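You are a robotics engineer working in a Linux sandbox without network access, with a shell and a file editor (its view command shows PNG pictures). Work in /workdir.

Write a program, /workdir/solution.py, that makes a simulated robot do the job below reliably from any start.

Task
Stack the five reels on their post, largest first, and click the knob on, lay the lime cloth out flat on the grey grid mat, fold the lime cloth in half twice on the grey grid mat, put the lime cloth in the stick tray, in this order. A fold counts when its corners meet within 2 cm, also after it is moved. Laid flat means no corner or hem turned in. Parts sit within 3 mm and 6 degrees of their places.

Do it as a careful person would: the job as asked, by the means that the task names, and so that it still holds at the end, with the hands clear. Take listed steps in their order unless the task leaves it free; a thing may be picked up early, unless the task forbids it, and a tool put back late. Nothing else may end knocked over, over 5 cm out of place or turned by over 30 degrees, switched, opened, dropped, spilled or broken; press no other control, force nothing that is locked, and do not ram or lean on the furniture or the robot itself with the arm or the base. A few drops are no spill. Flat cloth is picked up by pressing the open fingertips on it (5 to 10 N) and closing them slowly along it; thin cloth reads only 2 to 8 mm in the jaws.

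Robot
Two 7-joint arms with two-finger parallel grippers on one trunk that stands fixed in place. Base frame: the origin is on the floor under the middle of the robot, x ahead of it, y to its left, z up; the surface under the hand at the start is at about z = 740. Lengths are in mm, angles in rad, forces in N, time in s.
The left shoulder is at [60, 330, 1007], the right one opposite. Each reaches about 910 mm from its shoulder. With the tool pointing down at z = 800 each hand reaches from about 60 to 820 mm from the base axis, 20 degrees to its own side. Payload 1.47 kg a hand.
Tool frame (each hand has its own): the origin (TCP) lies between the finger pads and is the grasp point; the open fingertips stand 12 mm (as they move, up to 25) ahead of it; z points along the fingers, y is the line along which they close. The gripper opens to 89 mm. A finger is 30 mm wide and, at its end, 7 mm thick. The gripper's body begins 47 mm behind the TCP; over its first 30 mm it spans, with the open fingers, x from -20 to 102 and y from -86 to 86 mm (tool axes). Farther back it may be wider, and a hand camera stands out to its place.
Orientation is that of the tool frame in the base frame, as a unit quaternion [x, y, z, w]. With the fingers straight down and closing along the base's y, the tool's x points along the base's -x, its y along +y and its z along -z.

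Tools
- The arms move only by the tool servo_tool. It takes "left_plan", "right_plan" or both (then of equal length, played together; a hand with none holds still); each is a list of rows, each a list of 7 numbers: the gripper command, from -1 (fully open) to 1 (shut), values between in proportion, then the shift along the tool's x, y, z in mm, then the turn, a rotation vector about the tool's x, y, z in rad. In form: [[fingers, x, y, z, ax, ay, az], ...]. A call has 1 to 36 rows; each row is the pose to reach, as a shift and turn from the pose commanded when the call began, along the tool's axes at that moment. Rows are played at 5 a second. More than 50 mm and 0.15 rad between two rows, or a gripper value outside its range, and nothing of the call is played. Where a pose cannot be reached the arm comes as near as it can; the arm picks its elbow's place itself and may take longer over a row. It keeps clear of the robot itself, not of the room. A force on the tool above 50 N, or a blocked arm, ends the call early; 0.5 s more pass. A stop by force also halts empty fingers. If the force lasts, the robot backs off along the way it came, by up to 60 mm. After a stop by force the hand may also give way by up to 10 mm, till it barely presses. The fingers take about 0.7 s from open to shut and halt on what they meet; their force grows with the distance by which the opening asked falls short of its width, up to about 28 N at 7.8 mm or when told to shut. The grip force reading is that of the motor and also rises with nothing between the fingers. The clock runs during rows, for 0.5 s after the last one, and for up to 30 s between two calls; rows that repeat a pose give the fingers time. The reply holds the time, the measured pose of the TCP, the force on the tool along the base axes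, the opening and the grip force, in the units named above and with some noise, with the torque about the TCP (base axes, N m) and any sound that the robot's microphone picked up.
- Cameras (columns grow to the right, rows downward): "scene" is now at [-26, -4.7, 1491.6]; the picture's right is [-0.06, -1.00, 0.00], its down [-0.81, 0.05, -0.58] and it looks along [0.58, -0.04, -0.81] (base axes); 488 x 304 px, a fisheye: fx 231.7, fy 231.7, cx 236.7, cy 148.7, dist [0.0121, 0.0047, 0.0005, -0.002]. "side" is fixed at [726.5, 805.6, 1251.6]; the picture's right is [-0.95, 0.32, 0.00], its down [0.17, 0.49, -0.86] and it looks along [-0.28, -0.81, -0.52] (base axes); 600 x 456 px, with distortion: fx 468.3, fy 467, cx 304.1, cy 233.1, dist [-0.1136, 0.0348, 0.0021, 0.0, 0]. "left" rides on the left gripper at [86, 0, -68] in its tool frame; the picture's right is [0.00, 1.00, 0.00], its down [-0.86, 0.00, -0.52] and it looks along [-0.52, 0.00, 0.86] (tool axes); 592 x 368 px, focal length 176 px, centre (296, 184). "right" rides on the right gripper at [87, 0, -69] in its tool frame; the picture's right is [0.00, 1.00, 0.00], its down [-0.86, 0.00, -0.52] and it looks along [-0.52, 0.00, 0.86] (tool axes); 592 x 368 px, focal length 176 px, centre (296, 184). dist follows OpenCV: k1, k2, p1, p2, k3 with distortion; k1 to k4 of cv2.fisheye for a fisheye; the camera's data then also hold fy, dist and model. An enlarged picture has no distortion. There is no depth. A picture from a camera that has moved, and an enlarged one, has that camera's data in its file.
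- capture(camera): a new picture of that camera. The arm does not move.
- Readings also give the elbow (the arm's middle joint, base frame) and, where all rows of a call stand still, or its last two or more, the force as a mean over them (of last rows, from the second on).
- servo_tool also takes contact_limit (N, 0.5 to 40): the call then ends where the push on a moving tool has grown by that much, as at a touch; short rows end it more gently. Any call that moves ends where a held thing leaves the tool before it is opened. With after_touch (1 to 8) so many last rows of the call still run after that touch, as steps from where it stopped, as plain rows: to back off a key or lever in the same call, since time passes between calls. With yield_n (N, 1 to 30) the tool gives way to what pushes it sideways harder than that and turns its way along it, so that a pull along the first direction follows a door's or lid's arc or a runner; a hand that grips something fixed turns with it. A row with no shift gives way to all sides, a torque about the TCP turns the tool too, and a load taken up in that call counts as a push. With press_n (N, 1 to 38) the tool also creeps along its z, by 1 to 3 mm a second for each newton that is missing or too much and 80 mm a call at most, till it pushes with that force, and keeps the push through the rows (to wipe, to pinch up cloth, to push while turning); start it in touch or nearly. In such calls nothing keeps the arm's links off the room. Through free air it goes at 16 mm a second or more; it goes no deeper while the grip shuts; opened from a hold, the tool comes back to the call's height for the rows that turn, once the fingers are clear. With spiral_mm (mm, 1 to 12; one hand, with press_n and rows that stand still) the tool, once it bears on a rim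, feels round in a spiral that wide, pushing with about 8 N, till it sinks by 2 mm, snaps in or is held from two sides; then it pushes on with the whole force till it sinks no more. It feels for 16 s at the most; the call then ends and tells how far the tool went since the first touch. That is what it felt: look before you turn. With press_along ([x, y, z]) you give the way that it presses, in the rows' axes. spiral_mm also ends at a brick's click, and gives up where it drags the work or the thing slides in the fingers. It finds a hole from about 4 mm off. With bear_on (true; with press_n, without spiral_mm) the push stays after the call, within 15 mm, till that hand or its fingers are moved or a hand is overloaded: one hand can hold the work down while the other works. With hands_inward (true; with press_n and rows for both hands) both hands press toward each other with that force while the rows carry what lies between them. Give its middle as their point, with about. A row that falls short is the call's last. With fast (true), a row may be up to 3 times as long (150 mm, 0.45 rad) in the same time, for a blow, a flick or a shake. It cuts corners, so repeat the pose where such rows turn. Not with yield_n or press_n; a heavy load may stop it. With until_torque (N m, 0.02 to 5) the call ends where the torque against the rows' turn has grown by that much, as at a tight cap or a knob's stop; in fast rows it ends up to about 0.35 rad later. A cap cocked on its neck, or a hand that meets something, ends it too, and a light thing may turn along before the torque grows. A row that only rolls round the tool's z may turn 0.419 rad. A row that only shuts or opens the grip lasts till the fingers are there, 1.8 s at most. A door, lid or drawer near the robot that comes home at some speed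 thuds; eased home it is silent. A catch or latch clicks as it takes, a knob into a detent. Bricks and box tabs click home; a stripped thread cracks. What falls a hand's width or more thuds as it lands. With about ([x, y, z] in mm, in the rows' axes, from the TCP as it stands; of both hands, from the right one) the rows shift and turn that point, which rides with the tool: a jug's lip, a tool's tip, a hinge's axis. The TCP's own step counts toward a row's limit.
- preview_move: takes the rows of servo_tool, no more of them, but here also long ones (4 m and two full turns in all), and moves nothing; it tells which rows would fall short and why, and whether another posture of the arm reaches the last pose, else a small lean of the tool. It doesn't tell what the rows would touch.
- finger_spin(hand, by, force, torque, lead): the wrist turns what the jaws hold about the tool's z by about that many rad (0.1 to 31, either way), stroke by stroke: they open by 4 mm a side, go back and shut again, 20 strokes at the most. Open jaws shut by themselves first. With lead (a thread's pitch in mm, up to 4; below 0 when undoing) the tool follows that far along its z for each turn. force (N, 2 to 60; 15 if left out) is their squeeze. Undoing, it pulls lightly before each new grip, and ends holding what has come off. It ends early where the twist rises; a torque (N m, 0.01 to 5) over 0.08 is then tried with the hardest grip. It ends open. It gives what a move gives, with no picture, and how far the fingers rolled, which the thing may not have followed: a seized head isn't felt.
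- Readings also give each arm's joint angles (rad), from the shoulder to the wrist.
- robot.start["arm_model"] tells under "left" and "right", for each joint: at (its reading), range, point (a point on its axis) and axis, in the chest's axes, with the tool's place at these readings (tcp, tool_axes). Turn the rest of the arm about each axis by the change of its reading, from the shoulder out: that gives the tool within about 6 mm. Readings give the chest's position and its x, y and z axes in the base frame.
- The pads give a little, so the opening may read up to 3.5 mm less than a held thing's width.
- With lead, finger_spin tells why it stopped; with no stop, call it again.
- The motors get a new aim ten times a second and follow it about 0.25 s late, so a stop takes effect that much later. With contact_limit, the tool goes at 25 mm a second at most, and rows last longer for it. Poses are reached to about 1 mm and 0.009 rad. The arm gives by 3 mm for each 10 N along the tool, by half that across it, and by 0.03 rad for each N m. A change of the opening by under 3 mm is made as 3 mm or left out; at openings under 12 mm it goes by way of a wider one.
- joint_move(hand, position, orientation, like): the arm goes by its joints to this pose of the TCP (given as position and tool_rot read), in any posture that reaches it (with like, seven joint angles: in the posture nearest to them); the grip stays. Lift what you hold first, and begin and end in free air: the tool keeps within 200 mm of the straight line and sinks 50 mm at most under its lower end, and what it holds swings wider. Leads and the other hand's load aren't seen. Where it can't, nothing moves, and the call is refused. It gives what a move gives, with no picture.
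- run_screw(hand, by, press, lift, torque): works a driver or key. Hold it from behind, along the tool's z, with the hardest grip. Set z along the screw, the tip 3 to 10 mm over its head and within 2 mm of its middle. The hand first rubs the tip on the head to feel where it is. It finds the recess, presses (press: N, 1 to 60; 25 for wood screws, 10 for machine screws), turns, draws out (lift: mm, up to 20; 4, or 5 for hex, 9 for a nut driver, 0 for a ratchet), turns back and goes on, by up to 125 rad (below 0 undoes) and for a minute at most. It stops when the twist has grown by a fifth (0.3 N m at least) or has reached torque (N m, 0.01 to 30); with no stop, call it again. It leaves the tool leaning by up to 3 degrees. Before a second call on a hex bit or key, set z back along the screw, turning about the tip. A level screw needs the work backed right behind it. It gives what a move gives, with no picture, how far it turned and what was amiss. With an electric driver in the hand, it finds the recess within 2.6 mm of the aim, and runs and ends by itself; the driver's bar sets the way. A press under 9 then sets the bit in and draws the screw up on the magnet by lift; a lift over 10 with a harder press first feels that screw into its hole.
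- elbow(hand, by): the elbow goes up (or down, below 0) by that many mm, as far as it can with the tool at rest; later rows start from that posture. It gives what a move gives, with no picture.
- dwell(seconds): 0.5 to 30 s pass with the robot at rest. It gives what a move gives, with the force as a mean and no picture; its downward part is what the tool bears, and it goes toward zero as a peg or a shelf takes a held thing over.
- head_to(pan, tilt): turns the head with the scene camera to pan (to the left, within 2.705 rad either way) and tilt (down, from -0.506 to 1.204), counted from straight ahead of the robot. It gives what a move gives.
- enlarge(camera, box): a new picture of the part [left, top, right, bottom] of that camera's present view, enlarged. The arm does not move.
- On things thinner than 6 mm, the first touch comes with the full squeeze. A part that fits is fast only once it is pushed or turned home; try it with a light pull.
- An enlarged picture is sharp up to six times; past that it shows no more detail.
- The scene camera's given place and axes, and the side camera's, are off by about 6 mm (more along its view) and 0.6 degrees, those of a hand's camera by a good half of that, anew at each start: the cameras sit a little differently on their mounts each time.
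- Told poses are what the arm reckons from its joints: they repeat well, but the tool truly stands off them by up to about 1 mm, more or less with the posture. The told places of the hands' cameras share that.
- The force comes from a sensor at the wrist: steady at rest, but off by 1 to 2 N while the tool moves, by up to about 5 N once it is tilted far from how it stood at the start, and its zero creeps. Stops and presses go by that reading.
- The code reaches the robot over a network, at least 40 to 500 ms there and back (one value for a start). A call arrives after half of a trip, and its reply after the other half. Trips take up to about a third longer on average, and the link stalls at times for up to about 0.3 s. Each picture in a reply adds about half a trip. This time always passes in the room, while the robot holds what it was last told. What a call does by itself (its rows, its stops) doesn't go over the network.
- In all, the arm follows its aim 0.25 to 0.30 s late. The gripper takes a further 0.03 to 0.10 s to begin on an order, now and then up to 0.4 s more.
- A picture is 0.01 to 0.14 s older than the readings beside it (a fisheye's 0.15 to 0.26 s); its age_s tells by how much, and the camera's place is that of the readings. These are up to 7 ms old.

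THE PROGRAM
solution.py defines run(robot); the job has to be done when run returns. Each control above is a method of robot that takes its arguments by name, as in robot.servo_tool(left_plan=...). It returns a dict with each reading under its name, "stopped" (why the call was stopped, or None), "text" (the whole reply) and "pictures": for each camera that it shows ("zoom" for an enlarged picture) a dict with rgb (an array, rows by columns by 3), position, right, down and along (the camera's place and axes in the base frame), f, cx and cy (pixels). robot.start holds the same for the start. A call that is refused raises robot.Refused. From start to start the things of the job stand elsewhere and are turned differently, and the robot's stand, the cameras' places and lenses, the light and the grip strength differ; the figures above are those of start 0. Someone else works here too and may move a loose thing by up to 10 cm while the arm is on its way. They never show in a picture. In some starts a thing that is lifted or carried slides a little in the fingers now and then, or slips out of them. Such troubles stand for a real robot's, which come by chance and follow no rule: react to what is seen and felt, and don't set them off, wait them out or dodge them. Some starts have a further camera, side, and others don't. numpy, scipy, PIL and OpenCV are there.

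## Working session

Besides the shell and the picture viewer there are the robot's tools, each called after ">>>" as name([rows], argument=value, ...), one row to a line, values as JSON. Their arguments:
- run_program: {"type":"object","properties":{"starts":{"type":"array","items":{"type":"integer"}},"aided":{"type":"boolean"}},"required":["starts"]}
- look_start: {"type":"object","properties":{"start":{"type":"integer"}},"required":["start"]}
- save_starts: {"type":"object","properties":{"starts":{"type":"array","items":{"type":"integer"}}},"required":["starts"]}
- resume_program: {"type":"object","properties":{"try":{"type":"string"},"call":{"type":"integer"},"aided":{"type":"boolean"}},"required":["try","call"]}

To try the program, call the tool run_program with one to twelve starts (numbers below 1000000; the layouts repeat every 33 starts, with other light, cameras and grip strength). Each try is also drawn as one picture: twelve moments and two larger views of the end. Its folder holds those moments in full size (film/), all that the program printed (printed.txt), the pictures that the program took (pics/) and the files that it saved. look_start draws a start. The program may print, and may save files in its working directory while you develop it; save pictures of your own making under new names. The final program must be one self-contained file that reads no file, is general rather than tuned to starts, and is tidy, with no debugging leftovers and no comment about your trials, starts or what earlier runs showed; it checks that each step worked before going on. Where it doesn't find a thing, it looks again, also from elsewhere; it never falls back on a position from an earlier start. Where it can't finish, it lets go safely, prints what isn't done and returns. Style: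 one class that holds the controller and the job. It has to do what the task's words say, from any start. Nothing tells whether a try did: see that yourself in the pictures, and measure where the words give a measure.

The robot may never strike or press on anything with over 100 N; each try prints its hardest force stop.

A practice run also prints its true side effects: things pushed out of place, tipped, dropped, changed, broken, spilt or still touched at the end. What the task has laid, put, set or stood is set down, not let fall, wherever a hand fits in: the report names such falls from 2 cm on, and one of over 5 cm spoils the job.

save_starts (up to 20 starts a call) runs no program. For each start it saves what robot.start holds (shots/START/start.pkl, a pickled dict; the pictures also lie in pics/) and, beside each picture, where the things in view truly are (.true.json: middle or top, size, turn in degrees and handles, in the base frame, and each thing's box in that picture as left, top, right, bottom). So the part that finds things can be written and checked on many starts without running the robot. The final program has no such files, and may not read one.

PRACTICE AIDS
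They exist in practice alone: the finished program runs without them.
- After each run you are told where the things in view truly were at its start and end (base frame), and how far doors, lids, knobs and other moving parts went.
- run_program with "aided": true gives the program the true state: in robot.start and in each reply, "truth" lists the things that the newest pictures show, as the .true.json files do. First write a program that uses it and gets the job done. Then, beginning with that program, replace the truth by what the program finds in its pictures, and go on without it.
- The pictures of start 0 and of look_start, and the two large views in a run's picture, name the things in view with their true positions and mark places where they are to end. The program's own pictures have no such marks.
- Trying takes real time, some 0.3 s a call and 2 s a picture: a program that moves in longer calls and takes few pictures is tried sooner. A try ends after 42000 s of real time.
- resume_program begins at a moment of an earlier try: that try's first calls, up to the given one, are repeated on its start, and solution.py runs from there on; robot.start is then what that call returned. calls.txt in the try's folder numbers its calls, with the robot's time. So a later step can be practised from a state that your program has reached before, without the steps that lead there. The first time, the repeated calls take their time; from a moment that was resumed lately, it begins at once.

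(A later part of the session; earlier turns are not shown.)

```bash
cd /workdir && cat dev/ctl.py dev/see.py
```

```text
class Job:
    def __init__(self, robot):
        self.robot = robot
        self.state = robot.start
        self.model = robot.start['arm_model']
        self.chest = np.array(robot.start['chest position'])
        self.opening = {hand: OPEN for hand in HANDS}
        self.mount = {hand: np.zeros(6) for hand in HANDS}
        self.parked = set()
        self.post = self.mat = self.tray = None
        self.parts = []
        self.clutter = []
        self.stacked = 0

    # ---- arms

    def call(self, name, **arguments):
        reply = getattr(self.robot, name)(**arguments)
        if 'left_position' in reply:
            self.state = reply
        return reply

    def tcp(self, hand):
        return np.array(self.state[hand + '_position'], float)

    def axes(self, hand):
        return Rotation.from_quat(self.state[hand + '_tool_rot']).as_matrix()

    def width(self, hand):
        return self.state[hand + '_grip_width']

    def tip(self, hand):
        return self.tcp(hand) + self.axes(hand)[:, 2] * finger_length(self.opening[hand])

    def play(self, paths, **options):
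        """Plays equally long lists of (TCP, axes, opening); returns why it was stopped, if it was."""
        self.parked -= set(paths)
        for first in range(0, len(next(iter(paths.values()))), 36):
            plans = {}
            for hand, path in paths.items():
                origin, axes, rows = self.tcp(hand), self.axes(hand), path[first:first + 36]
                plans[hand + '_plan'] = [
                    [float(np.clip(1 - 2 * width / OPEN, -1, 1)), *((point - origin) @ axes).tolist(),
                     *Rotation.from_matrix(axes.T @ goal).as_rotvec().tolist()] for point, goal, width in rows]
                self.opening[hand] = rows[-1][2]
            stopped = self.call('servo_tool', **plans, **options)['stopped']
            if stopped:
                return stopped
        return None

    def move(self, routes, step=30., **options):
        """Leads the fingertips of one or both hands along lists of (point, axes)."""
        now = {hand: (self.tip(hand), self.axes(hand)) for hand in routes}
        paths = {hand: [] for hand in routes}
        for goals in zip(*routes.values()):
            goals = dict(zip(routes, goals))
            turns = {hand: Rotation.from_matrix(now[hand][1].T @ goals[hand][1]).as_rotvec() for hand in routes}
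            count = 1 + int(max(max(norm(goals[h][0] - now[h][0]) / step, norm(turns[h]) / .11) for h in routes))
            for hand, path in paths.items():
                width = self.opening[hand]
                for share in np.arange(1, count + 1) / count:
                    axes = now[hand][1] @ turn(turns[hand], share)
                    point = now[hand][0] + (goals[hand][0] - now[hand][0]) * share
                    path.append((point - axes[:, 2] * finger_length(width), axes, width))
            now = goals
        return self.play(paths, **options)

    def go(self, hand, point, axes=None, step=30., **options):
        return self.move({hand: [(point, self.axes(hand) if axes is None else axes)]}, step, **options)

    def grip(self, widths, rows=1, **options):
        """Sets the openings with the arms standing still."""
        return self.play({hand: [(self.tcp(hand), self.axes(hand), width)] * rows
                          for hand, width in widths.items()}, **options)

    def posture(self, hand, point, axes):
        """Joint angles with the elbow up that put the fingertips at the point, or None."""
        tcp = point - axes[:, 2] * finger_length(self.opening[hand])
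        if stretch(hand, tcp, axes) > ARM_REACH:
            return None
        model, side = self.model[hand], 1 if hand == 'right' else -1
        outward = heading(tcp - WRIST * axes[:, 2] - SHOULDER[hand])
        roll = wrap(outward - np.arctan2(axes[0, 1], -axes[1, 1]))
        joints = vec(side * outward, .4, 0, 1.8, 0, .9 if axes[2, 2] < -.45 else -.4, side * roll)
        low, high = np.array(model['range']).T + [[.08], [-.08]]
        low[3] = .45
        for _ in range(40):
            place, rotation, joint_axes, points = forward_kinematics(model, joints)
            error = np.r_[(tcp - self.chest - place) / 300, Rotation.from_matrix(axes @ rotation.T).as_rotvec()]
            if norm(error) < 2e-3:
                return joints
            jacobian = np.vstack([np.cross(joint_axes, place - points).T / 300, joint_axes.T])
            jacobian[:, 2] = 0
            change = jacobian.T @ np.linalg.solve(jacobian @ jacobian.T + 1e-3 * np.eye(6), error)
            joints = np.clip(joints + change * min(1, .4 / np.abs(change).max()), low, high)
        return None

    def within_reach(self, hand, point, axes):
        """The point, drawn toward the shoulder as far as the arm's length asks for."""
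        inward = unit(at(SHOULDER[hand] - point, 0))
        while stretch(hand, point - axes[:, 2] * finger_length(self.opening[hand]), axes) > ARM_REACH - 4:
            point = point + 3 * inward
        return point

    def rise(self, *hands):
        """Lifts the hands to where they pass over everything."""
        routes = {}
        for hand in hands:
            tip, axes = self.tip(hand), self.axes(hand)
            if tip[2] < TRAVEL - 15:
                routes[hand] = [(self.within_reach(hand, at(tip, z), axes), axes)
                                for z in (min(tip[2] + 45, TRAVEL), TRAVEL)]
        if routes:
            self.move(routes)

    def fly(self, hand, point, axes):
        """Goes over everything to the point and arrives in a known posture."""
        self.rise(hand)
        self.parked.discard(hand)
        above, inward = at(point, max(point[2], TRAVEL)), unit(at(SHOULDER[hand] - point, 0))
        for back in (0, 60, 130, 200):
            via = self.within_reach(hand, above + back * (inward + Z / 4), axes)
            joints = self.posture(hand, via, axes)
            if joints is None:
                continue
            try:
                self.call('joint_move', hand=hand, like=joints.tolist(),
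                          position=(via - axes[:, 2] * finger_length(self.opening[hand])).tolist(),
                          orientation=Rotation.from_matrix(axes).as_quat().tolist())
            except self.robot.Refused:
                continue
            if back or point[2] < TRAVEL:
                self.move({hand: [(self.within_reach(hand, goal, axes), axes) for goal in (above, point)]})
            return
        raise Failed('the %s arm finds no way to a pose' % hand)

    def park(self, *hands):
        """Takes the hands to the sides, out of each other's way and out of the head's view."""
        self.rise(*hands)
        for hand in set(hands) - self.parked:
            outward = rad(65 if hand == 'left' else -65)
            self.fly(hand, at(SHOULDER[hand] + 330 * along(outward), 1040), frame(outward))
            self.parked.add(hand)

    def use(self, hand):
        self.park(*(other for other in HANDS if other != hand))

    def obstacles(self, skip=None):
        """Everything that stands on the table as upright cylinders (x, y, radius, top)."""
        cylinders = [(*part['place'][:2], part['radius'], TABLE + part['height'])
                     for part in self.parts if part is not skip]
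        if skip is not self.post:
            cylinders += [(*self.post[:2], BASE_RADIUS, BASE_TOP), (*self.post[:2], KNOB_RADIUS, ROD_TOP + 12),
                          (*self.post[:2], 29, BASE_TOP + self.stacked * REEL_HEIGHT)]
        centre, yaw = self.tray
        for side in yaw + np.arange(4) * np.pi / 2:
            for offset in np.linspace(-110, 110, 19):
                cylinders.append((*(centre + 110 * along(side) + offset * along(side + np.pi / 2))[:2], 7, TABLE + 24))
        return np.array(cylinders + self.clutter)

    def clearance(self, point, axes, width, cylinders):
        """Least distance from the hand, with its fingertips at the point, to the cylinders and the wall."""
        spheres = hand_spheres(width)
        centres = point + (spheres[:, :3] - Z * finger_length(width)) @ axes.T
        beside = np.linalg.norm(centres[:, None, :2] - cylinders[:, :2], axis=2) - cylinders[:, 2]
        above = centres[:, None, 2] - cylinders[:, 3]
        gaps = np.hypot(np.maximum(beside, 0), np.maximum(above, 0)) - spheres[:, 3:]
        return min(gaps.min(), (self.mat[0] + 305 - centres[:, 0] - spheres[:, 3]).min())

    # ---- cameras

    def corrected(self, camera, picture):
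        """The picture with its axes as a matrix and, for a hand's camera, with the calibrated mount."""
        picture = dict(picture, position=np.array(picture['position'], float),
                       axes=np.array([picture['right'], picture['down'], picture['along']], float).T)
        if camera in HANDS:
            tool, mount = self.axes(camera), self.mount[camera]
            picture['position'] += tool @ mount[:3]
            picture['axes'] = turn(tool @ mount[3:], 1) @ picture['axes']
        return picture

    def look(self, camera, point, radius):
        """An enlarged picture of the disc with this radius round the point."""
        if camera == 'scene':
            view = self.head_view
        else:
            view, tool = dict(self.hand_view[camera]), self.axes(camera)
            view.update(position=self.tcp(camera) + tool @ view['position'], axes=tool @ view['axes'])
        u, v = project(view, [point + radius * along(angle) for angle in np.arange(12) * np.pi / 6])
        rows, columns = view['rgb'].shape[:2]
        box = np.clip([u.min(), v.min(), u.max(), v.max()], 0, [columns - 12, rows - 12, columns, rows])
        box[2:] = np.maximum(box[2:], box[:2] + 12)
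        reply = self.call('enlarge', camera=camera, box=[int(round(edge)) for edge in box])
        return self.corrected(camera, reply['pictures']['zoom'])

    def note_hand_cameras(self):
        """Keeps where each hand's camera is told to sit in its tool frame."""
        self.hand_view = {}
        for hand in HANDS:
            view, tool = self.corrected(hand, self.call('capture', camera=hand)['pictures'][hand]), self.axes(hand)
            self.hand_view[hand] = dict(view, position=(view['position'] - self.tcp(hand)) @ tool,
                                        axes=tool.T @ view['axes'])

    def turn_head(self, pan, tilt):
        self.call('head_to', pan=pan, tilt=tilt)
        self.call('dwell', seconds=.5)
        self.head_view = self.corrected('scene', self.call('capture', camera='scene')['pictures']['scene'])


    def calibrate(self, hand):
        """Finds how the hand's camera really sits, from views of the mat's grid as the wrist rolls."""
        self.use(hand)
        self.grip({hand: OPEN})
        spot = self.mat + vec(-140, 140 if hand == 'left' else -140, 0)
        outward, views = heading(spot - SHOULDER[hand]), []
        for height, roll, aside in ((135, -1.4, 0), (135, 0, -60), (135, 0, 60), (135, 1.4, 0), (260, 1.4, -50), (260, -1.4, 50)):
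            axes = frame(outward + roll)
            point = self.within_reach(hand, at(spot, MAT + height) + aside * along(outward + np.pi / 2), axes)
            (self.go if views else self.fly)(hand, point, axes)
            picture = self.look(hand, spot, 150)
            colours, places = top_view(picture, spot, 150, MAT, 1.5)
            clear = ndimage.binary_erosion(colours.max(2) > .5 * np.nanmedian(colours), iterations=18)
            views.append((picture['position'], self.axes(hand), relief(colours), clear))
        on_mat, matches = np.abs(places - self.mat).max(2) < MAT_SIDE / 2 - 6, []
        for first, second in combinations(views, 2):
            starts = cv2.goodFeaturesToTrack(first[2], 150, .15, 12, mask=np.uint8(on_mat & first[3] & second[3]))
            if starts is not None:
                flow = dict(nextPts=None, winSize=(25, 25), maxLevel=2)
                ends = cv2.calcOpticalFlowPyrLK(first[2], second[2], starts, **flow)[0]
                back = cv2.calcOpticalFlowPyrLK(second[2], first[2], ends, **flow)[0]
                good = (np.abs(back - starts).max((1, 2)) < .5) & (np.abs(ends - starts).max((1, 2)) < 24)
                matches.append([(*view[:2], places[0, 0] + pixels[good, 0] @ np.array([Y, X]) / 1.5)
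                                for view, pixels in ((first, starts), (second, ends))])

        def misfit(mount, scale):
            def place(position, tool, points):
                origin = position + tool @ mount[:3]
                return onto_plane(origin, origin + (points - position) @ turn(tool @ mount[3:], 1).T, MAT)
            gaps = np.concatenate([(place(*a) - place(*b))[:, :2] for a, b in matches])
            gaps /= np.sqrt(1 + (gaps ** 2).sum(1, keepdims=True) / scale ** 2)
            return np.r_[mount / np.repeat([6, .01], 3), gaps.ravel()]

        mount = np.zeros(6)
        for scale in (10, 2, .6):
            fit = least_squares(misfit, mount, x_scale=np.repeat([1, .003], 3), args=(scale,))
            mount = fit.x
        self.mount[hand] += mount
        return len(fit.fun) // 2, np.median(np.abs(fit.fun))

    def view_cloth(self, centre, radius=230):
        """The cloth's outline, seen by the right hand's camera from straight above."""
        hand = 'right'
        self.use(hand)
        for _ in range(3):
            outward = heading(centre - SHOULDER[hand])
            axes = frame(outward, rad(15))
            self.fly(hand, at(centre, MAT + 1.75 * radius - 105) - 55 * along(outward), axes)
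            picture = self.look(hand, at(centre, MAT), radius)
            outline = Outline(*top_view(picture, centre, radius + 40, MAT + 1))
            if outline.whole:
                return outline
            centre, radius = outline.centre, max(radius + 30, 230)
        raise Failed('the cloth is not wholly in view')
```

```bash
cd /workdir && cat dev/cloth.py dev/aid.py dev/e30.py
```

```text
    # ---- cloth

    def margin(self, hand, point, axes, width=0.):
        """How much farther the arm could stretch with its fingertips at the point."""
        return ARM_REACH - stretch(hand, point - axes[:, 2] * finger_length(width), axes)

    def lower(self, holds, width, layers):
        """Brings the fingertips of each hand to just above the cloth at its (point, axes)."""
        if len(holds) == 1:
            self.use(*holds)
        for hand in sorted(holds, key=self.parked.__contains__):
            self.fly(hand, at(holds[hand][0], MAT + 45), holds[hand][1])
        self.grip(dict.fromkeys(holds, width))
        self.move({hand: [(at(point, MAT + 3 + 2 * layers + 15 * abs(axes[2, 0])), axes)]
                   for hand, (point, axes) in holds.items()})

    def drag(self, holds, pivot, stops, layers, force=3):
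        """Presses the open fingertips on the cloth and leads its pivot through the stops (point, turn so far)."""
        self.lower(holds, OPEN, layers)
        self.grip(dict.fromkeys(holds, OPEN), 4, press_n=force)
        place, angle = pivot, 0
        for goal, turned in stops:
            shares = np.linspace(0, 1, 2 + int(abs(turned - angle) / .1))[1:]
            poses = [(place + share * (goal - place), turn(Z, angle + share * (turned - angle))) for share in shares]
            self.move({hand: [(at(centre + spin @ (point - pivot), self.tip(hand)[2]), spin @ axes) for centre, spin in poses]
                       for hand, (point, axes) in holds.items()}, 12, press_n=force)
            place, angle = goal, turned
        self.move({hand: [(self.tip(hand) + 45 * Z, self.axes(hand))] for hand in holds})

    def slide(self, start, stops, layers):
        """Drags the cloth with the one hand that reaches all stops best."""
        hand = min(HANDS, key=lambda h: max(norm(point - SHOULDER[h]) for point, _ in [(start, 0), *stops]))
        turns = [angle for _, angle in stops] + [0]
        azimuth = heading(start - SHOULDER[hand]) - (max(turns) + min(turns)) / 2
        self.drag({hand: (start, frame(azimuth))}, start, stops, layers, 4)

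    def shift(self, centre, goal, angle):
        """Moves and turns the open cloth with both hands far apart, so that it stays smooth."""
        cylinders, options = self.obstacles(), []
        for left, right in product(rad(np.arange(60, 181, 15)), rad(np.arange(-150, -29, 15))):
            points = {'left': centre + 105 * along(left), 'right': centre + 105 * along(right)}
            across = points['left'] - points['right']
            holds = {hand: (points[hand], frame(heading(sign * across))) for hand, sign in zip(HANDS, (1, -1))}
            poses = [(hand, at(place + spin @ (point - centre), MAT), spin @ axes) for hand, (point, axes) in holds.items()
                     for place, spin in ((centre, np.eye(3)), (goal, turn(Z, angle)))]
            room = min(min(self.margin(*pose, OPEN), self.clearance(*pose[1:], OPEN, cylinders) - 5) for pose in poses)
            roll = max(abs(wrap(heading(axes[:, 0]) - heading(point - SHOULDER[hand]))) for hand, point, axes in poses)
            if norm(across) > 130 and roll < 2.7:
                options.append((10 * min(room, 5) + norm(across) + 10 * unit(across)[1], holds))
        self.drag(max(options, key=lambda option: option[0])[1], centre, [(goal, angle)], 1)

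    def pinch(self, holds, width, force, steps, layers, shut=None):
        """Gathers a ridge of cloth with each hand at its (point, axes)."""
        self.lower(holds, width, layers)
        self.grip(dict.fromkeys(holds, width), 4, press_n=force)
        shut = shut or {}
        self.play({hand: [(self.tcp(hand), self.axes(hand), opening)
                          for opening in [*np.linspace(width, max(14, shut.get(hand, 0)), steps + 1)[1:], *[shut.get(hand, 0)] * 2]]
                   for hand in holds}, press_n=force)

    @staticmethod
    def sweep(holds, way, ends, drop, lean, low, aside=0.):
        """Poses that lift a fold till both halves hang, and lay it along the way with the loose ends that far on."""
        across = np.cross(Z, way)
        steps = [(0, 60, 0, 0), (0, drop - 10, lean / 2, 0), (0, drop + 25, lean, 0), (ends - 55, drop + 22, lean, -1),
                 (ends - 35, drop + 8, lean, -1), (ends + 25, drop - 15, lean, -.7), (ends + 65, drop - 50, lean, -.5),
                 (ends + drop - 15, 28, lean, -.1), (ends + drop + 15, low, lean, 0)]
        return {hand: [(at(point + run * way + share * aside * across, MAT + height), turn(across, rad(tilt)) @ axes)
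                       for run, height, tilt, share in steps] for hand, (point, axes) in holds.items()}

    def lay(self, routes, way, strokes):
        self.move({hand: route[:4] for hand, route in routes.items()}, 12)
        self.note('up')
        self.move({hand: route[4:] for hand, route in routes.items()}, 12)
        self.grip(dict.fromkeys(routes, 18))
        ends = {hand: (self.tip(hand) + way * strokes[hand], self.axes(hand)) for hand in routes}
        self.move({hand: [(point, axes), (point - 50 * axes[:, 2], axes)] for hand, (point, axes) in ends.items()}, 15)

    def least_margin(self, routes):
        return min(self.margin(hand, *pose) for hand, route in routes.items() for pose in route)

    def fold_first(self, outline):
        """Pinches the middles of the side hems, lifts, and lays the cloth down away from the robot."""
        near_left, near_right, far_right, far_left = outline.corners(X)
        ahead = unit(far_left + far_right - near_left - near_right)
        left, azimuth = np.cross(Z, ahead), heading(ahead) - np.pi / 2
        points = {'left': outline.rim((near_left + far_left) / 2 + P['b1l'] * ahead, left) - 23 * left,
                  'right': outline.rim((near_right + far_right) / 2 + P['b1r'] * ahead, -left) + 26 * left}
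        for pitch in rad(np.arange(0, 40, 2)):
            holds = {'right': (points['right'], frame(azimuth)), 'left': (points['left'], frame(azimuth, pitch))}
            routes = self.sweep(holds, ahead, self.mat[0] - 140 - outline.centre[0], 136, 15, P['low1'])
            if self.least_margin({'left': routes['left']}) > 4:
                break
        self.pinch(holds, 40, 7, 4, 1, P['shut1'])
        self.lay(routes, ahead, dict(zip(HANDS, P['stroke1'])))
        return (routes['left'][-1][0] + routes['right'][-1][0]) / 2 - 80 * ahead, ahead

    @staticmethod
    def edge_axes(outward, azimuth, roll):
        """Tool axes that close across an edge, leaning outward by the roll."""
        return turn(np.cross(Z, outward), roll) @ frame(azimuth)

    def edge_pinch(self, hand, pin, outward, azimuth, width, roll, layers, force):
        """The inner finger pins all layers while the outer one pushes the edge up against it."""
        axes = self.edge_axes(outward, azimuth, roll)
        self.fly(hand, at(pin + width / 2 * outward, MAT + 45), axes)
        self.grip({hand: width})
        self.go(hand, at(pin + width / 2 * outward, MAT + 4 + 2 * layers), axes)
        self.grip({hand: width}, 4, press_n=force)
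        start, across = self.tcp(hand), axes[:, 1] * np.sign(axes[:, 1] @ outward)
        openings = (*np.linspace(width, 14, int(width / 6))[1:], 7, 0, 0)
        self.play({hand: [(start - (width - max(opening, 4)) / 2 * outward, axes, opening) for opening in openings]}, press_n=force)

    def second_holds(self, hem, inward, way, depth=160):
        at_hem, at_fold = HANDS if inward[1] < 0 else HANDS[::-1]
        return {hand: (hem + inset * inward - offset * way, self.edge_axes(sign * inward, heading(-way), rad(P['tilt'])))
                for hand, inset, offset, sign in ((at_hem, P['h_out'] + P['h_w'], P['d_h'], -1), (at_fold, depth - P['u_in'], P['d_u'], 1))}

    def turn_strip(self, outline, ahead):
        """Turns the strip so that its hems face one hand, at a place where both arms can fold it."""
        corners = outline.corners(ahead)
        ahead = np.cross(unit(corners[0] + corners[3] - corners[1] - corners[2]), Z)
        options, cylinders = [], self.obstacles()
        for yaw, aside, back in product(rad([0, 10, 20, 30]), range(-60, 100, 15), (0, 15, 30)):
            way, centre = -along(yaw), self.mat + vec(-back, aside, 0)
            inward = P['turn'] * np.cross(way, Z)
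            holds = self.second_holds(centre - 80 * inward, inward, way)
            routes = self.sweep(holds, way, -25, 136, P['lean'], 20)
            strip = np.array([centre + 152 * a * way + 78 * b * inward for a in (-1, 1) for b in (-1, 1)])
            room = min(self.least_margin(routes), *(self.margin(hand, point, frame(0), 50) for hand, (point, _) in holds.items()),
                       *(self.clearance(*route[-1], 18, cylinders) - 8 for route in routes.values()),
                       MAT_SIDE / 2 - np.abs(strip - self.mat).max() + 5)
            options.append((10 * min(room, 8) - 30 * yaw - .1 * abs(aside), centre, inward))
        _, centre, inward = max(options, key=lambda option: option[0])
        angle = wrap(heading(inward) - heading(ahead))
        self.slide(corners.mean(0), [(self.mat, 0), (self.mat, angle), (centre, angle)], 2)
        return centre, inward

    def fold_second(self, outline, inward):
        """Pinches both layers across the strip's middle, lifts, and lays the pack down toward the robot."""
        corners = outline.corners(inward)
        lengthwise = unit(corners[1] + corners[2] - corners[0] - corners[3])
        inward, way = np.cross(Z, lengthwise), -np.sign(lengthwise[0]) * lengthwise
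        middle = corners[:2].mean(0)
        hem = outline.rim(middle - P['d_h'] * way, -inward) + P['d_h'] * way
        depth = (outline.rim(middle - P['d_u'] * way, inward) - hem) @ inward
        holds = self.second_holds(hem, inward, way, depth)
        at_hem, at_fold = holds
        self.use(at_hem)
        for hand, outward, width, roll in ((at_hem, -inward, P['h_w'], P['h_roll']), (at_fold, inward, P['u_in'] + P['u_out'], P['u_roll'])):
            self.edge_pinch(hand, holds[hand][0], outward, heading(-way), width, rad(roll), 2, P['f2'])
            self.note('shut', hand)
            self.go(hand, at(holds[hand][0] + P['open_out'] * outward, MAT + 14), holds[hand][1], 10)
        across, drop = np.cross(Z, way), 160 + P['d_h']
        ends, lean = P['ends'], P['lean']
        steps = [(0, 60, 0), (0, drop - 10, 0), (0, drop + 20, 0), (ends - 55, drop + 17, lean), (ends - 35, drop + 3, lean), (ends + 25, drop - 20, lean),
                 (ends + 65, drop - 55, lean), (ends + drop - 50, 45, lean), (ends + drop, P['low'], lean), (ends + drop + 15, P['low'], lean)]
        routes = {hand: [(at(self.tip(hand) + run * way, MAT + height), turn(across, rad(tilt)) @ axes) for run, height, tilt in steps]
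                  for hand, (_, axes) in holds.items()}
        self.move({hand: route[:4] for hand, route in routes.items()}, 12)
        self.note('up')
        self.move({hand: route[4:] for hand, route in routes.items()}, 12)
        self.note('down', at_hem)
        self.grip(dict.fromkeys(HANDS, 18))
        self.move({hand: [(self.tip(hand) + 35 * sign * inward + rise * Z, self.axes(hand)) for rise in (10, 60)]
                   for hand, sign in ((at_hem, -1), (at_fold, 1))}, 12)
        return (routes[at_hem][-1][0] + routes[at_fold][-1][0]) / 2 - 50 * way, way

    def to_tray(self, outline, way):
        """Pinches the middle of the last fold, swings the pack round and draws it over the rim into the tray."""
        hand, (tray, yaw) = 'left', self.tray
        corners, entry = outline.corners(way), along(yaw + np.pi / 2)
        way = np.cross(unit(corners[3] - corners[2]), Z)
        edge = outline.rim(corners[2:].mean(0), way)
        self.use(hand)
        self.edge_pinch(hand, edge - P['t_in'] * way, way, heading(way) - np.pi / 2, P['t_in'] + P['t_out'], rad(P['t_roll']), 4, P['t_f'])
        self.note('tray shut', hand)
        pivot, before = self.tip(hand) - 45 * way, at(tray, MAT) - (TRAY_SIDE / 2 + 30) * entry
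        route = [(self.tip(hand) + 15 * way, 18, way, 30)]
        for share in np.linspace(.1, 1, 10):
            facing = turn(Z, share * wrap(heading(entry) - heading(way))) @ way
            route.append((pivot + 15 * way * (1 - share) + 45 * facing + 30 * share * entry, 18 + 10 * share, facing, 30))
        high = P['t_high']
        route += [(before, high, entry, 35), (tray - 60 * entry, high, entry, 35), (tray, high - 10, entry, 35),
                  (tray + 35 * entry, 28, entry, 30), (tray + 52 * entry, 18, entry, 25)]
        route = [(at(point, MAT + height), turn(np.cross(Z, facing), rad(lean)) @ frame(heading(facing) - np.pi / 2, rad(8 * facing[1] ** 2)))
                 for point, height, facing, lean in route]
        self.move({hand: route[:11]}, 12)
        self.note('tray turned')
        self.move({hand: route[11:]}, 12)
        self.grip({hand: 24})
        self.move({hand: [(self.tip(hand) + P['t_stroke'] * entry - back * self.axes(hand)[:, 2], self.axes(hand)) for back in (0, 80)]}, 20)
        return entry
import pickle, time, json
from PIL import Image
np.set_printoptions(precision=1, suppress=True, linewidth=200)
class Dev(Job):
    T = {}; shots = []; n = 0
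    def __init__(self, robot):
        super().__init__(robot); self.t0 = time.time()
        if self.model is None: self.model = pickle.load(open('/workdir/shots/0/start.pkl', 'rb'))['arm_model']
        for t in robot.start.get('truth', []): self.T[t['name'] + ('_top' if 'top' in t else '')] = t
        for h in HANDS:
            if robot.start[h + '_grip_width'] < 80: self.opening[h] = robot.start[h + '_grip_width'] if robot.start[h + '_grip_width'] > 10 else 0
    def call(self, name, **k):
        r = super().call(name, **k)
        for t in r.get('truth', []): self.T[t['name'] + ('_top' if 'top' in t else '')] = t
        if r.get('stopped'): print('  stop:', name, r['stopped'][:80])
        if 'out of reach' in r['text']: print('  SHORT', name, [l for l in r['text'].split('\n') if 'out of reach' in l][0][:100])
        return r
    def keep(self, tag, cam, pic):
        self.shots.append(dict(tag=tag, cam=cam, pic=pic, T=dict(self.T), tcp=self.tcp(cam) if cam in HANDS else None, tool=self.axes(cam) if cam in HANDS else None))
        self.n += 1; Image.fromarray(pic['rgb']).save('v%02d_%s.png' % (self.n, tag.replace(' ', '_')))
        pickle.dump(self.shots, open('shots.pkl', 'wb'))
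    def side(self, P, size, tag):
        c = self.robot.start['pictures'].get('side')
        if c is None: return
        d = P - c['position']; x, y, z = d @ c['right'], d @ c['down'], d @ c['along']
        u, v, half = c['cx'] + c['f'] * x / z, c['cy'] + c['f'] * y / z, c['f'] * size / 2 / norm(d)
        z = self.call('enlarge', camera='side', box=[int(max(u - half, 0)), int(max(v - half * .7, 0)), int(min(u + half, 600)), int(min(v + half * .7, 456))])['pictures']['zoom']
        self.n += 1; Image.fromarray(z['rgb']).save('v%02d_%s.png' % (self.n, tag))
    def C(self, msg=None, fresh=True):
        if fresh: self.call('capture', camera='side' if 'side' in self.robot.start['pictures'] else 'scene')
        t = self.T['lime cloth']; C = np.array(t['own_corners'])
        if msg: print(msg, C.astype(int).tolist(), 'gap %.0f' % max(norm(p - q) for p in C for q in C), 'top', t['top_z'], t['lies_open'])
        return C
    def aided_scene(self):
        self.note_hand_cameras(); self.park(*HANDS); self.turn_head(-.15, .9); T = self.T
        self.post = vec(*T['ribbon post']['centre']); self.mat = vec(*T['grey grid mat_top']['top']); self.tray = (vec(*T['stick tray_top']['top']), rad((T['stick tray_top']['yaw'] + 45) % 90 - 45))
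        names = [c + ' satin reel' for c in ('purple', 'orange', 'red', 'teal', 'pink')] + ['post knob']
        self.parts = [dict(name=n, place=vec(*T[n]['centre']), radius=T[n]['size'][0] / 2, height=T[n]['size'][2]) for n in names if n in T]
    def layout(self):
        best = []
        for s in range(33):
            e = []
            for cam in ('scene', 'side', 'left', 'right'):
                try: T = json.load(open(f'/workdir/shots/{s}/pics/000_{cam}.true.json'))['things']
                except OSError: continue
                e += [norm(np.subtract(t['centre'], self.T[t['name']]['centre'])) for t in T if 'reel' in t['name'] and t['name'] in self.T]
            best.append((np.median(e), s))
        return min(best)[1]
    def st(self, msg): print(msg, *['%s %.1f/%.0f' % (h[0], self.width(h), self.state[h + '_grip_force']) for h in HANDS])
P = dict(b1l=1.5, b1r=-1, shut1={}, stroke1=(0, 0), low1=8, turn=1, W=54, out=5, h=3, f=5, inset=16, tinset=20, rel_h=14, rel_lean=20)
def corners(j, tag, ax, fresh=True):
    C = j.C(fresh=fresh); R = (C - C.mean(0)) @ ax
    print(tag, R.round().astype(int).tolist(), 'z', *(C[:, 2] - MAT).round().astype(int), 'GAP %.0f' % max(norm(p - q) for p in C for q in C), 'top', j.T['lime cloth']['top_z'] - 742, 'jaws %.1f %.1f' % (j.width('left'), j.width('right')))
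    return C
def strip(j, tag):
    C = j.C(fresh=0); ey = unit(at(C[0] + C[3] - C[1] - C[2], 0)); ex = np.cross(ey, Z)
    print(tag, 'top longer L %.0f R %.0f' % ((C[3] - C[0]) @ ex, (C[2] - C[1]) @ ex), 'lat %.0f %.0f' % ((C[0] - C[3]) @ ey, (C[1] - C[2]) @ ey), 'yaw %.0f' % np.degrees(heading(ex)))
def run(robot):
    try: go(robot)
    except Exception as e:
        import traceback; print('ERR', repr(e), [f.name for f in traceback.extract_tb(e.__traceback__)][2:6])
def go(robot):
    j = Dev(robot); j.aided_scene(); j.parts = []; j.stacked = 5; mat = j.mat; n = j.layout(); P.update(PAR.get(n, {})); print(PAR.get(n))
    look = j.look; j.tag = 'look'; j.note = lambda *a: None
    def spy(cam, p, r):
        pic = look(cam, p, r); j.keep(j.tag, cam, pic); return pic
    j.calibrate('right'); j.look = spy
    o = j.view_cloth(j.C().mean(0), 240); C = o.corners(along(rad(12))); a = heading(C[2] + C[3] - C[0] - C[1])
    j.shift(C.mean(0), mat + vec(-12, 10, 0), rad(4 if mat[1] > -200 else 8) - a)
    o = j.view_cloth(mat)
    c, ahead = j.fold_first(o); j.tag = 'strip'
    o = j.view_cloth(c, 190); strip(j, 'F1')
    C = o.corners(ahead); ahead = np.cross(unit(C[0] + C[3] - C[1] - C[2]), Z); inward = along(rad(90 + P['yaw']))
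    c = mat + vec(10, 25, 0); angle = wrap(heading(inward) - heading(ahead))
    j.slide(C.mean(0), [(mat, 0), (mat, angle), (c, angle)], 2)
    j.tag = 'strip'; o = j.view_cloth(c, 190); strip(j, 'turned'); second(j, o, look)
def second(j, o, look):
    mat = j.mat; A, B = HANDS
    nl, nr, fr, fl = o.corners(along(rad(P['yaw']))); u = unit(fl + fr - nl - nr); v = np.cross(Z, u); ax = np.c_[u, v]
    end = o.rim(nl - 25 * v, -u); rim = o.rim(end + P['sA'] * u, v); pin = rim - P['d'] * v
    j.use(A); end_pinch(j, {A: (pin, heading(u))}, v, P['d'], 8, P['h'], P['f'])
    RA = turn(u, -rad(P['leanA'])) @ frame(heading(u))
    top = at(pin + P['av'] * v - 8 * u, MAT + P['H'])
    j.move({A: [(j.tip(A) + 15 * Z, j.axes(A)), (top, RA), (top, RA), (top, RA)]}, 10)
    def show(tag):
        C = j.C(); print(tag, '%.1f %.1f' % (j.width(A), j.width(B)), 'corners rel A', ((C[[0, 3]] - at(j.tip(A), MAT)) @ np.c_[ax, Z]).round().astype(int).tolist(), np.array(j.state['right_joint angles'])[[2, 4, 5, 6]])
        j.keep(tag, 'scene', look('scene', at(top - 50 * v, MAT + 25), 95)); return C
    show('lift')
    def poseB(f, rho, w):
        R = frame(heading(u) + rad(P['headB']), rad(P['tB'])); z = R[:, 2]; up = turn(z, rad(rho)) @ R[:, 0]
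        x = np.cross(up, z) * P['cam']; R = np.c_[x, np.cross(z, x), z]
        return f + up * w / 2, R
    w = P['wB']; ground = at(top, MAT)
    f0 = ground + P['eu'] * u + P['ev'] * v + P['ez'] * Z; p0, R0 = poseB(f0, P['rho'], w); back = along(heading(u) + rad(P['headB']))
    j.grip({B: w}); j.fly(B, p0 - 45 * back + 8 * Z, R0); j.keep('pre', B, look(B, p0, 70))
    j.move({B: [(p0 - 30 * back, R0), (p0, R0)]}, 10); show('in'); j.keep('in', B, look(B, p0, 70))
    f1 = ground + P['fu'] * u + P['fv'] * v + P['fz'] * Z; low = at(top, MAT + P['H1']); shares = np.linspace(.1, 1, 10)
    j.move({A: [(top + s * s * (low - top), RA) for s in shares], B: [poseB(f0 + s * (f1 - f0), P['rho'] * (1 - s), w) for s in shares]}, 8)
    show('traced'); j.keep('traced', B, look(B, f1, 60))
    RB = j.axes(B); j.play({B: [(poseB(f1 + 3 * Z, 0, o)[0] - RB[:, 2] * finger_length(o), RB, o) for o in (*np.linspace(w, 12, 5)[1:], 0, 0)]})
    C = show('closed'); j.keep('held', B, look(B, f1, 60)); print('corners in tool', ((C[[0, 3]] - j.tip(B)) @ j.axes(B)).round().astype(int).tolist())
    RB = poseB(f1, 0, 0)[1]; apart = j.tip(A) - j.tip(B); apart[2] = P['dz']
    def pose(p, z): return {A: (at(p, MAT + z) + apart, RA), B: (at(p, MAT + z), RB)}
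    def to(steps, speed=14): return j.move({h: [pose(*s)[h] for s in steps] for h in HANDS}, speed)
    L = 277; p = j.tip(B); p = p + u * (mat[0] - 120 - p[0])
    to([(p, 100), (p + 20 * u, L + 35), (p - 45 * u, L + 30)])
    corners(j, 'hang', ax); j.side(j.tip(A) - Z * 130, 450, 'hang')
    to([(p - 25 * u, L + 10), (p + 35 * u, L - 14), (p + 75 * u, L - 45), (p + 150 * u, L - 150)])
    C = corners(j, 'half', ax); j.side(j.tip(A) - Z * 50, 400, 'half')
    held = (C[[0, 3]].mean(0) - j.tip(B)) @ j.axes(B)
    hB = along(heading(u) + rad(P['headB'])); p = C[[1, 2]].mean(0) - held[2] * hB - held[0] * RB[:, 0]
    to([(p + 70 * u, 75), (p + 20 * u, 40), (p, 24), (p, P['rel_h'])], 10)
    corners(j, 'down', ax); j.side(j.tip(A), 300, 'down'); print(np.array(j.state['right_joint angles']))
    j.play({A: [(j.tcp(A), j.axes(A), 18)], B: [(j.tcp(B) + 4 * Z, j.axes(B), 14)]})
    a, b = j.tip(A), j.tip(B)
    j.move({A: [(a + 15 * v, RA), (a + 15 * v - 30 * RA[:, 2], RA), (a + 15 * v - 70 * RA[:, 2], RA)], B: [(b - 15 * hB, RB), (b - 35 * hB, RB), (b - 45 * hB + 60 * Z, RB)]}, 10)
    j.tag = 'pack'; o = j.view_cloth(p + 55 * v + 50 * u, 150); corners(j, 'F2', ax, 0)
    print(round(time.time() - j.t0))
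def end_pinch(j, holds, outward, depth, out, h, force):
    W = depth + out
    start = {hand: end_pose(pin, outward, az, W, h) for hand, (pin, az) in holds.items()}
    for hand in sorted(holds, key=j.parked.__contains__):
        j.fly(hand, start[hand][0] + 45 * Z, start[hand][1])
    j.grip(dict.fromkeys(holds, W))
    j.move({hand: [(p + 4 * Z, R)] * 3 for hand, (p, R) in start.items()})
    zero = {hand: (vec(*j.state[hand + '_ft_force']), vec(*j.state[hand + '_torque'])) for hand in holds}
    j.grip(dict.fromkeys(holds, W), 6, press_n=force)
    for hand in holds:
        f, t = vec(*j.state[hand + '_ft_force']) - zero[hand][0], vec(*j.state[hand + '_torque']) - zero[hand][1]
        arm = -((t * 1000 - np.cross(-Z * finger_length(W), f)) @ np.cross(Z, outward)) / f[2]
        print('  %s z %.1f f %.1f lever %.0f/%.0f roll %.2f/%.2f' % (hand[0], j.tip(hand)[2] - start[hand][0][2], f[2], arm, W / 2, np.degrees(-j.axes(hand)[:, 2] @ outward), np.degrees(-start[hand][1][:, 2] @ outward)), end='')
    print()
    paths = {}
    for hand, (pin, az) in holds.items():
        p0, R0 = start[hand]; off = j.tcp(hand) - (p0 - R0[:, 2] * finger_length(W)); paths[hand] = []
        for w in (*np.linspace(W, 14, int((W - 14) / 3.5)), 7, 0, 0):
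            p, R = end_pose(pin, outward, az, max(w, 4), h)
            paths[hand].append((p - R[:, 2] * finger_length(w) + off, R, w))
    j.play(paths, press_n=force)
    return paths
def end_pose(pin, outward, azimuth, width, h):
    roll = np.arcsin(h / (max(width, P['wmin']) + 7)); axes = turn(np.cross(Z, outward), roll) @ frame(azimuth)
    across = np.cos(roll) * outward - np.sin(roll) * Z
    return at(pin, MAT + h) + across * width / 2, axes
P.update(wmin=26, sA=22, d=26, h=2., f=6, leanA=55, H=74, H1=26, av=15, headB=0, tB=55, dz=6, rel_h=15, yaw=0, cam=-1, wB=46, rho=30, eu=-12, ev=-28, ez=15, fu=-2, fv=-103, fz=9)
PAR = {3: dict(cam=1, yaw=0), 9: dict(cam=-1, yaw=15, headB=30, eu=-10), 7: dict(cam=-1, yaw=30, headB=10, rho=45, H=88, ev=-25, ez=20, eu=-15)}
```

```bash
cd /workdir && sh mk.sh e30 && ls runs | tail -5 && cat mk.sh
```

```text
044_start3
044_start8
045_start3
045_start7
045_start9
cat dev/core.py dev/vis.py dev/ctl.py dev/see.py dev/cloth.py dev/aid.py dev/$1.py > solution.py; python3 -c "import solution"
```

>>> run_program(starts=[3,9,7], aided=true)

```text
start 3: the program ran to its end; ended at 188 s after 110 calls; force stops 0; side effects: none; picture: runs/046_start3/film.png
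truly, at the start (base frame, mm): ribbon post middle [318.0, 161.0, 794.0], turned -91.0 degrees; purple satin reel middle [535.0, -385.0, 748.0], turned 10.0 degrees; orange satin reel middle [374.0, -50.0, 748.0], turned -8.0 degrees; red satin reel middle [377.0, -178.0, 748.0], turned 31.0 degrees; teal satin reel middle [489.0, 247.0, 748.0], turned -4.0 degrees; pink satin reel middle [544.0, -313.0, 748.0], turned 133.0 degrees; post knob middle [877.0, -278.0, 750.0], turned -115.0 degrees; lime cloth middle [628.0, -20.0, 742.0], its own corners [[460.0, 125.0, 743.0], [483.0, -177.0, 743.0], [786.0, -159.0, 743.0], [763.0, 142.0, 745.0]], 100% lying open; grey grid mat top [635.0, -55.0, 742.0], turned 90.0 degrees; stick tray top [666.0, 278.0, 744.0], turned -92.0 degrees; stick tray middle [666.0, 278.0, 752.0], turned -92.0 degrees
truly, at the end (base frame, mm): ribbon post middle [318.0, 161.0, 794.0], turned -91.0 degrees; purple satin reel middle [535.0, -385.0, 748.0], turned 10.0 degrees; orange satin reel middle [374.0, -50.0, 748.0], turned -8.0 degrees; red satin reel middle [377.0, -178.0, 748.0], turned 31.0 degrees; teal satin reel middle [489.0, 247.0, 748.0], turned -4.0 degrees; pink satin reel middle [544.0, -313.0, 748.0], turned 133.0 degrees; post knob middle [877.0, -278.0, 750.0], turned -115.0 degrees; lime cloth middle [671.0, 4.0, 752.0], its own corners [[586.0, -51.0, 743.0], [658.0, -58.0, 743.0], [574.0, -21.0, 743.0], [640.0, -45.0, 748.0]], 25% lying open; grey grid mat top [635.0, -55.0, 742.0], turned 90.0 degrees; stick tray top [666.0, 293.0, 744.0], turned -93.0 degrees; stick tray middle [666.0, 293.0, 752.0], turned -93.0 degrees; brown shipping carton right bottom flap middle [412.0, 785.0, 745.0], turned to -0.0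 degrees (shut 90.0, open 0.0); red tape gun middle [466.0, 594.0, 769.0], turned 10.0 degrees; brown shipping carton back bottom flap middle [408.0, 820.0, 752.0], turned to 0.0 degrees (shut 90.0, open 0.0)
truly, parts that move: brown shipping carton right bottom flap turns from 90 (shut) to 0 (open) degrees: -0 at the start, -0 to -0 on the way, -0 at the end; brown shipping carton back bottom flap turns from 90 (shut) to 0 (open) degrees: 0 at the start, 0 to 0 on the way, 0 at the end
{'cam': 1, 'yaw': 0}
F1 top longer L 6 R 5 lat 5 3 yaw 4
turned top longer L 6 R 4 lat 5 3 yaw 89
  l z 0.2 f 4.9 lever 14/17 roll 2.75/2.79
lift 2.0 88.8 corners rel A [[-69, -83, 2], [-57, -87, 1]] [ 0.   0.   1.4 -0. ]
in 2.0 46.4 corners rel A [[-66, -73, 1], [-50, -75, 1]] [-0.  -1.9  0.7  1.6]
traced 2.0 46.0 corners rel A [[-40, -116, 40], [0, -121, 14]] [-0.1 -2.1  0.6  1.1]
closed 2.0 2.8 corners rel A [[-45, -113, 39], [5, -102, 4]] [-0.1 -2.1  0.7  1.2]
corners in tool [[-10, -3, -51], [1, -2, 10]]
hang [[-46, -14], [37, -6], [6, 24], [4, -4]] z 334 68 49 299 GAP 292 top 334.0 jaws 2.0 2.8
half [[-15, -16], [34, -3], [-54, 25], [35, -6]] z 155 1 1 119 GAP 164 top 155.0 jaws 2.0 2.8
down [[-24, -5], [41, -12], [-45, 13], [27, 4]] z 41 1 1 7 GAP 90 top 41.0 jaws 2.0 2.8
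[ 0.7  0.7 -0.1  1.9 -2.1  0.5  1. ]
F2 [[-28, -7], [44, -14], [-41, 22], [26, -1]] z 1 1 1 6 GAP 92 top 33.0 jaws 18.0 14.0
411

start 9: the program ran to its end; ended at 208 s after 113 calls; force stops 0; side effects: none; picture: runs/046_start9/film.png
truly, at the start (base frame, mm): ribbon post middle [397.0, 255.0, 794.0], turned -34.0 degrees; purple satin reel middle [553.0, -371.0, 748.0], turned 69.0 degrees; orange satin reel middle [419.0, 4.0, 748.0], turned 179.0 degrees; red satin reel middle [310.0, -262.0, 748.0], turned -68.0 degrees; teal satin reel middle [595.0, 181.0, 748.0], turned -41.0 degrees; pink satin reel middle [894.0, -367.0, 748.0], turned 137.0 degrees; post knob middle [711.0, -328.0, 750.0], turned -4.0 degrees; lime cloth middle [724.0, -100.0, 742.0], its own corners [[547.0, 34.0, 743.0], [590.0, -266.0, 743.0], [891.0, -228.0, 741.0], [848.0, 71.0, 745.0]], 100% lying open; grey grid mat top [685.0, -105.0, 742.0], turned 90.0 degrees; stick tray top [765.0, 238.0, 744.0], turned -95.0 degrees; stick tray middle [765.0, 238.0, 752.0], turned -95.0 degrees; yellow painting t-shirt middle [640.0, -719.0, 765.0], its own corners (two of the hem, then the upper outer ends) [[630.0, -742.0, 741.0], [624.0, -719.0, 793.0], [590.0, -803.0, 741.0], [600.0, -623.0, 741.0]], the middle of its top edge [767.0, -780.0, 747.0], 21% lying open; red tape gun middle [516.0, 544.0, 769.0], turned 10.0 degrees; shipping label middle [752.0, 525.0, 815.0], turned -90.0 degrees
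truly, at the end (base frame, mm): ribbon post middle [397.0, 255.0, 794.0], turned -34.0 degrees; purple satin reel middle [553.0, -371.0, 748.0], turned 69.0 degrees; orange satin reel middle [419.0, 4.0, 748.0], turned 179.0 degrees; red satin reel middle [310.0, -262.0, 748.0], turned -68.0 degrees; teal satin reel middle [595.0, 181.0, 748.0], turned -41.0 degrees; pink satin reel middle [894.0, -367.0, 748.0], turned 137.0 degrees; post knob middle [711.0, -328.0, 750.0], turned -4.0 degrees; lime cloth middle [675.0, -43.0, 758.0], its own corners [[607.0, -22.0, 743.0], [618.0, -47.0, 743.0], [605.0, -36.0, 743.0], [640.0, 5.0, 775.0]], 23% lying open; grey grid mat top [685.0, -105.0, 742.0], turned 90.0 degrees; stick tray top [765.0, 238.0, 744.0], turned -95.0 degrees; brown shipping carton right bottom flap middle [462.0, 735.0, 745.0], turned to -0.0 degrees (shut 90.0, open 0.0); brown shipping carton back bottom flap middle [458.0, 770.0, 752.0], turned to 0.0 degrees (shut 90.0, open 0.0)
truly, parts that move: brown shipping carton right bottom flap turns from 90 (shut) to 0 (open) degrees: -0 at the start, -0 to -0 on the way, -0 at the end; brown shipping carton back bottom flap turns from 90 (shut) to 0 (open) degrees: 0 at the start, 0 to 0 on the way, 0 at the end
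{'cam': -1, 'yaw': 15, 'headB': 30, 'eu': -10}
  SHORT servo_tool right hand out of reach, approached as far as the arm can: row 2 (row 2: the arm is stretched; short
F1 top longer L 5 R 8 lat 11 4 yaw 5
turned top longer L 9 R 7 lat 6 4 yaw 105
  l z 0.1 f 6.8 lever 10/17 roll 2.46/2.79
lift 2.1 88.9 corners rel A [[-49, -102, 2], [-41, -93, 1]] [ 0.   0.   1.4 -0. ]
in 2.1 45.8 corners rel A [[-44, -78, 1], [-38, -83, 1]] [ 0.   2.5  0.6 -0.7]
traced 2.1 45.8 corners rel A [[-21, -134, 2], [-40, -105, 1]] [-0.1  2.3  0.6 -1.1]
closed 2.1 0.0 corners rel A [[-30, -127, 1], [-41, -105, 1]] [-0.1  2.3  0.7 -1.2]
corners in tool [[7, 29, -23], [-18, 28, -22]]
hang [[-72, 4], [56, -25], [45, -11], [-30, 32]] z 199 38 35 186 GAP 208 top 321.0 jaws 2.1 0.0
half [[-5, 3], [-10, -31], [-22, -19], [37, 47]] z 18 1 1 14 GAP 92 top 139.0 jaws 2.1 0.0
down [[-9, 5], [-5, -21], [-14, -7], [28, 23]] z 1 1 1 33 GAP 64 top 44.0 jaws 2.1 0.0
[ 0.2  0.6 -0.2  2.1  2.   0.7 -1. ]
F2 [[-9, 6], [-5, -21], [-15, -7], [29, 23]] z 1 1 1 33 GAP 65 top 44.0 jaws 17.8 14.0
425

start 7: the program ran to its end; ended at 202 s after 111 calls; force stops 0; side effects: none; picture: runs/046_start7/film.png
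truly, at the start (base frame, mm): ribbon post middle [380.0, 125.0, 794.0], turned 61.0 degrees; purple satin reel middle [544.0, -413.0, 748.0], turned -10.0 degrees; orange satin reel middle [396.0, 324.0, 748.0], turned 148.0 degrees; red satin reel middle [418.0, -192.0, 748.0], turned -58.0 degrees; teal satin reel middle [319.0, 295.0, 748.0], turned 52.0 degrees; pink satin reel middle [690.0, -275.0, 748.0], turned 98.0 degrees; post knob middle [479.0, -295.0, 750.0], turned -162.0 degrees; lime cloth middle [647.0, -50.0, 742.0], its own corners [[486.0, 103.0, 743.0], [495.0, -199.0, 743.0], [798.0, -197.0, 743.0], [790.0, 105.0, 745.0]], 100% lying open; grey grid mat top [635.0, -55.0, 742.0], turned 90.0 degrees; stick tray top [597.0, 295.0, 744.0], turned 93.0 degrees; stick tray middle [597.0, 295.0, 752.0], turned 93.0 degrees
truly, at the end (base frame, mm): ribbon post middle [380.0, 125.0, 794.0], turned 61.0 degrees; purple satin reel middle [544.0, -413.0, 748.0], turned -10.0 degrees; orange satin reel middle [396.0, 324.0, 748.0], turned 148.0 degrees; red satin reel middle [418.0, -192.0, 748.0], turned -58.0 degrees; teal satin reel middle [319.0, 295.0, 748.0], turned 52.0 degrees; pink satin reel middle [690.0, -275.0, 748.0], turned 98.0 degrees; post knob middle [479.0, -295.0, 750.0], turned -162.0 degrees; lime cloth middle [595.0, -12.0, 752.0], its own corners [[573.0, -133.0, 743.0], [591.0, -83.0, 743.0], [550.0, -49.0, 743.0], [556.0, -15.0, 744.0]], 31% lying open; grey grid mat top [635.0, -55.0, 742.0], turned 90.0 degrees; stick tray top [597.0, 295.0, 744.0], turned 93.0 degrees; brown shipping carton right bottom flap middle [412.0, 785.0, 745.0], turned to -0.0 degrees (shut 90.0, open 0.0); red tape gun middle [466.0,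 594.0, 769.0], turned 10.0 degrees; stick tray middle [597.0, 295.0, 752.0], turned 93.0 degrees; brown shipping carton back bottom flap middle [408.0, 820.0, 752.0], turned to 0.0 degrees (shut 90.0, open 0.0)
truly, parts that move: brown shipping carton right bottom flap turns from 90 (shut) to 0 (open) degrees: -0 at the start, -0 to -0 on the way, -0 at the end; brown shipping carton back bottom flap turns from 90 (shut) to 0 (open) degrees: 0 at the start, 0 to 0 on the way, 0 at the end
{'cam': -1, 'yaw': 30, 'headB': 10, 'rho': 45, 'H': 88, 'ev': -25, 'ez': 20, 'eu': -15}
F1 top longer L 8 R 4 lat 4 3 yaw 4
turned top longer L 8 R 3 lat 4 3 yaw 119
  l z 0.5 f 6.6 lever 19/17 roll 2.75/2.79
lift 1.9 88.8 corners rel A [[-67, -58, 1], [-60, -57, 1]] [ 0.   0.   1.4 -0. ]
in 1.9 45.5 corners rel A [[-46, -35, 2], [-56, -52, 1]] [ 0.1  2.8  0.6 -0.6]
traced 1.9 45.5 corners rel A [[-7, -116, 1], [-31, -110, 1]] [-0.1  2.5  0.6 -1.3]
closed 1.9 8.9 corners rel A [[-4, -113, 4], [-40, -107, 1]] [-0.1  2.6  0.7 -1.3]
corners in tool [[10, 10, 2], [-2, 32, -24]]
hang [[-1, -46], [6, -23], [35, 32], [-41, 37]] z 283 67 44 183 GAP 254 top 323.0 jaws 1.9 8.9
half [[45, -50], [-16, -25], [-34, 23], [4, 52]] z 102 1 1 5 GAP 148 top 145.0 jaws 1.9 8.9
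down [[-25, -59], [13, -22], [-5, 28], [17, 54]] z 1 1 1 2 GAP 121 top 41.0 jaws 1.9 8.9
[ 0.5  0.4 -0.3  2.3  2.5  0.6 -1.2]
F2 [[-26, -57], [14, -23], [-5, 27], [17, 53]] z 1 1 1 2 GAP 119 top 38.0 jaws 18.1 14.1
412
```

```bash
cd /workdir && ls runs/046_start3 runs/046_start9 && python3 mont.py m 3 0.9 runs/046_start3/v*lift.png runs/046_start3/v*_in.png runs/046_start3/v*traced.png runs/046_start3/v*closed.png runs/046_start3/v*held.png runs/046_start3/v*hang.png runs/046_start3/v*pack.png; cat mont.py
```

```text
runs/046_start3:
calls.txt
film
film.png
pics
printed.txt
shots.pkl
solution.py
v01_look.png
v02_look.png
v03_strip.png
v04_strip.png
v05_lift.png
v06_pre.png
v07_in.png
v08_in.png
v09_traced.png
v10_traced.png
v11_closed.png
v12_held.png
v13_hang.png
v14_half.png
v15_down.png
v16_pack.png

runs/046_start9:
calls.txt
film
film.png
pics
printed.txt
shots.pkl
solution.py
v01_look.png
v02_look.png
v03_strip.png
v04_strip.png
v05_lift.png
v06_pre.png
v07_in.png
v08_in.png
v09_traced.png
v10_traced.png
v11_closed.png
v12_held.png
v13_hang.png
v14_half.png
v15_down.png
v16_pack.png
v17_pack.png
import sys,cv2,numpy as np
# mont.py out cols scale files...
out,cols,sc=sys.argv[1],int(sys.argv[2]),float(sys.argv[3])
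ims=[]
for f in sys.argv[4:]:
    im=cv2.imread(f)
    if im is None: print('missing',f); continue
    im=cv2.resize(im,None,fx=sc,fy=sc,interpolation=cv2.INTER_AREA if sc<1 else cv2.INTER_CUBIC)
    t='/'.join(f.split('/')[1:])[-40:]
    cv2.putText(im,t,(3,12),0,.4,(0,0,0),3); cv2.putText(im,t,(3,12),0,.4,(255,255,255),1)
    ims.append(im)
H=max(i.shape[0] for i in ims);W=max(i.shape[1] for i in ims)
rows=(len(ims)+cols-1)//cols
M=np.zeros((rows*H,cols*W,3),np.uint8)
for k,i in enumerate(ims): M[k//cols*H:k//cols*H+i.shape[0],k%cols*W:k%cols*W+i.shape[1]]=i
cv2.imwrite(out,M)Traceback (most recent call last):
  File "/workdir/mont.py", line 16, in <module>
    cv2.imwrite(out,M)
    ~~~~~~~~~~~^^^^^^^
cv2.error: OpenCV(4.12.0) /io/opencv/modules/imgcodecs/src/loadsave.cpp:1051: error: (-2:Unspecified error) could not find a writer for the specified extension in function 'imwrite_'
```

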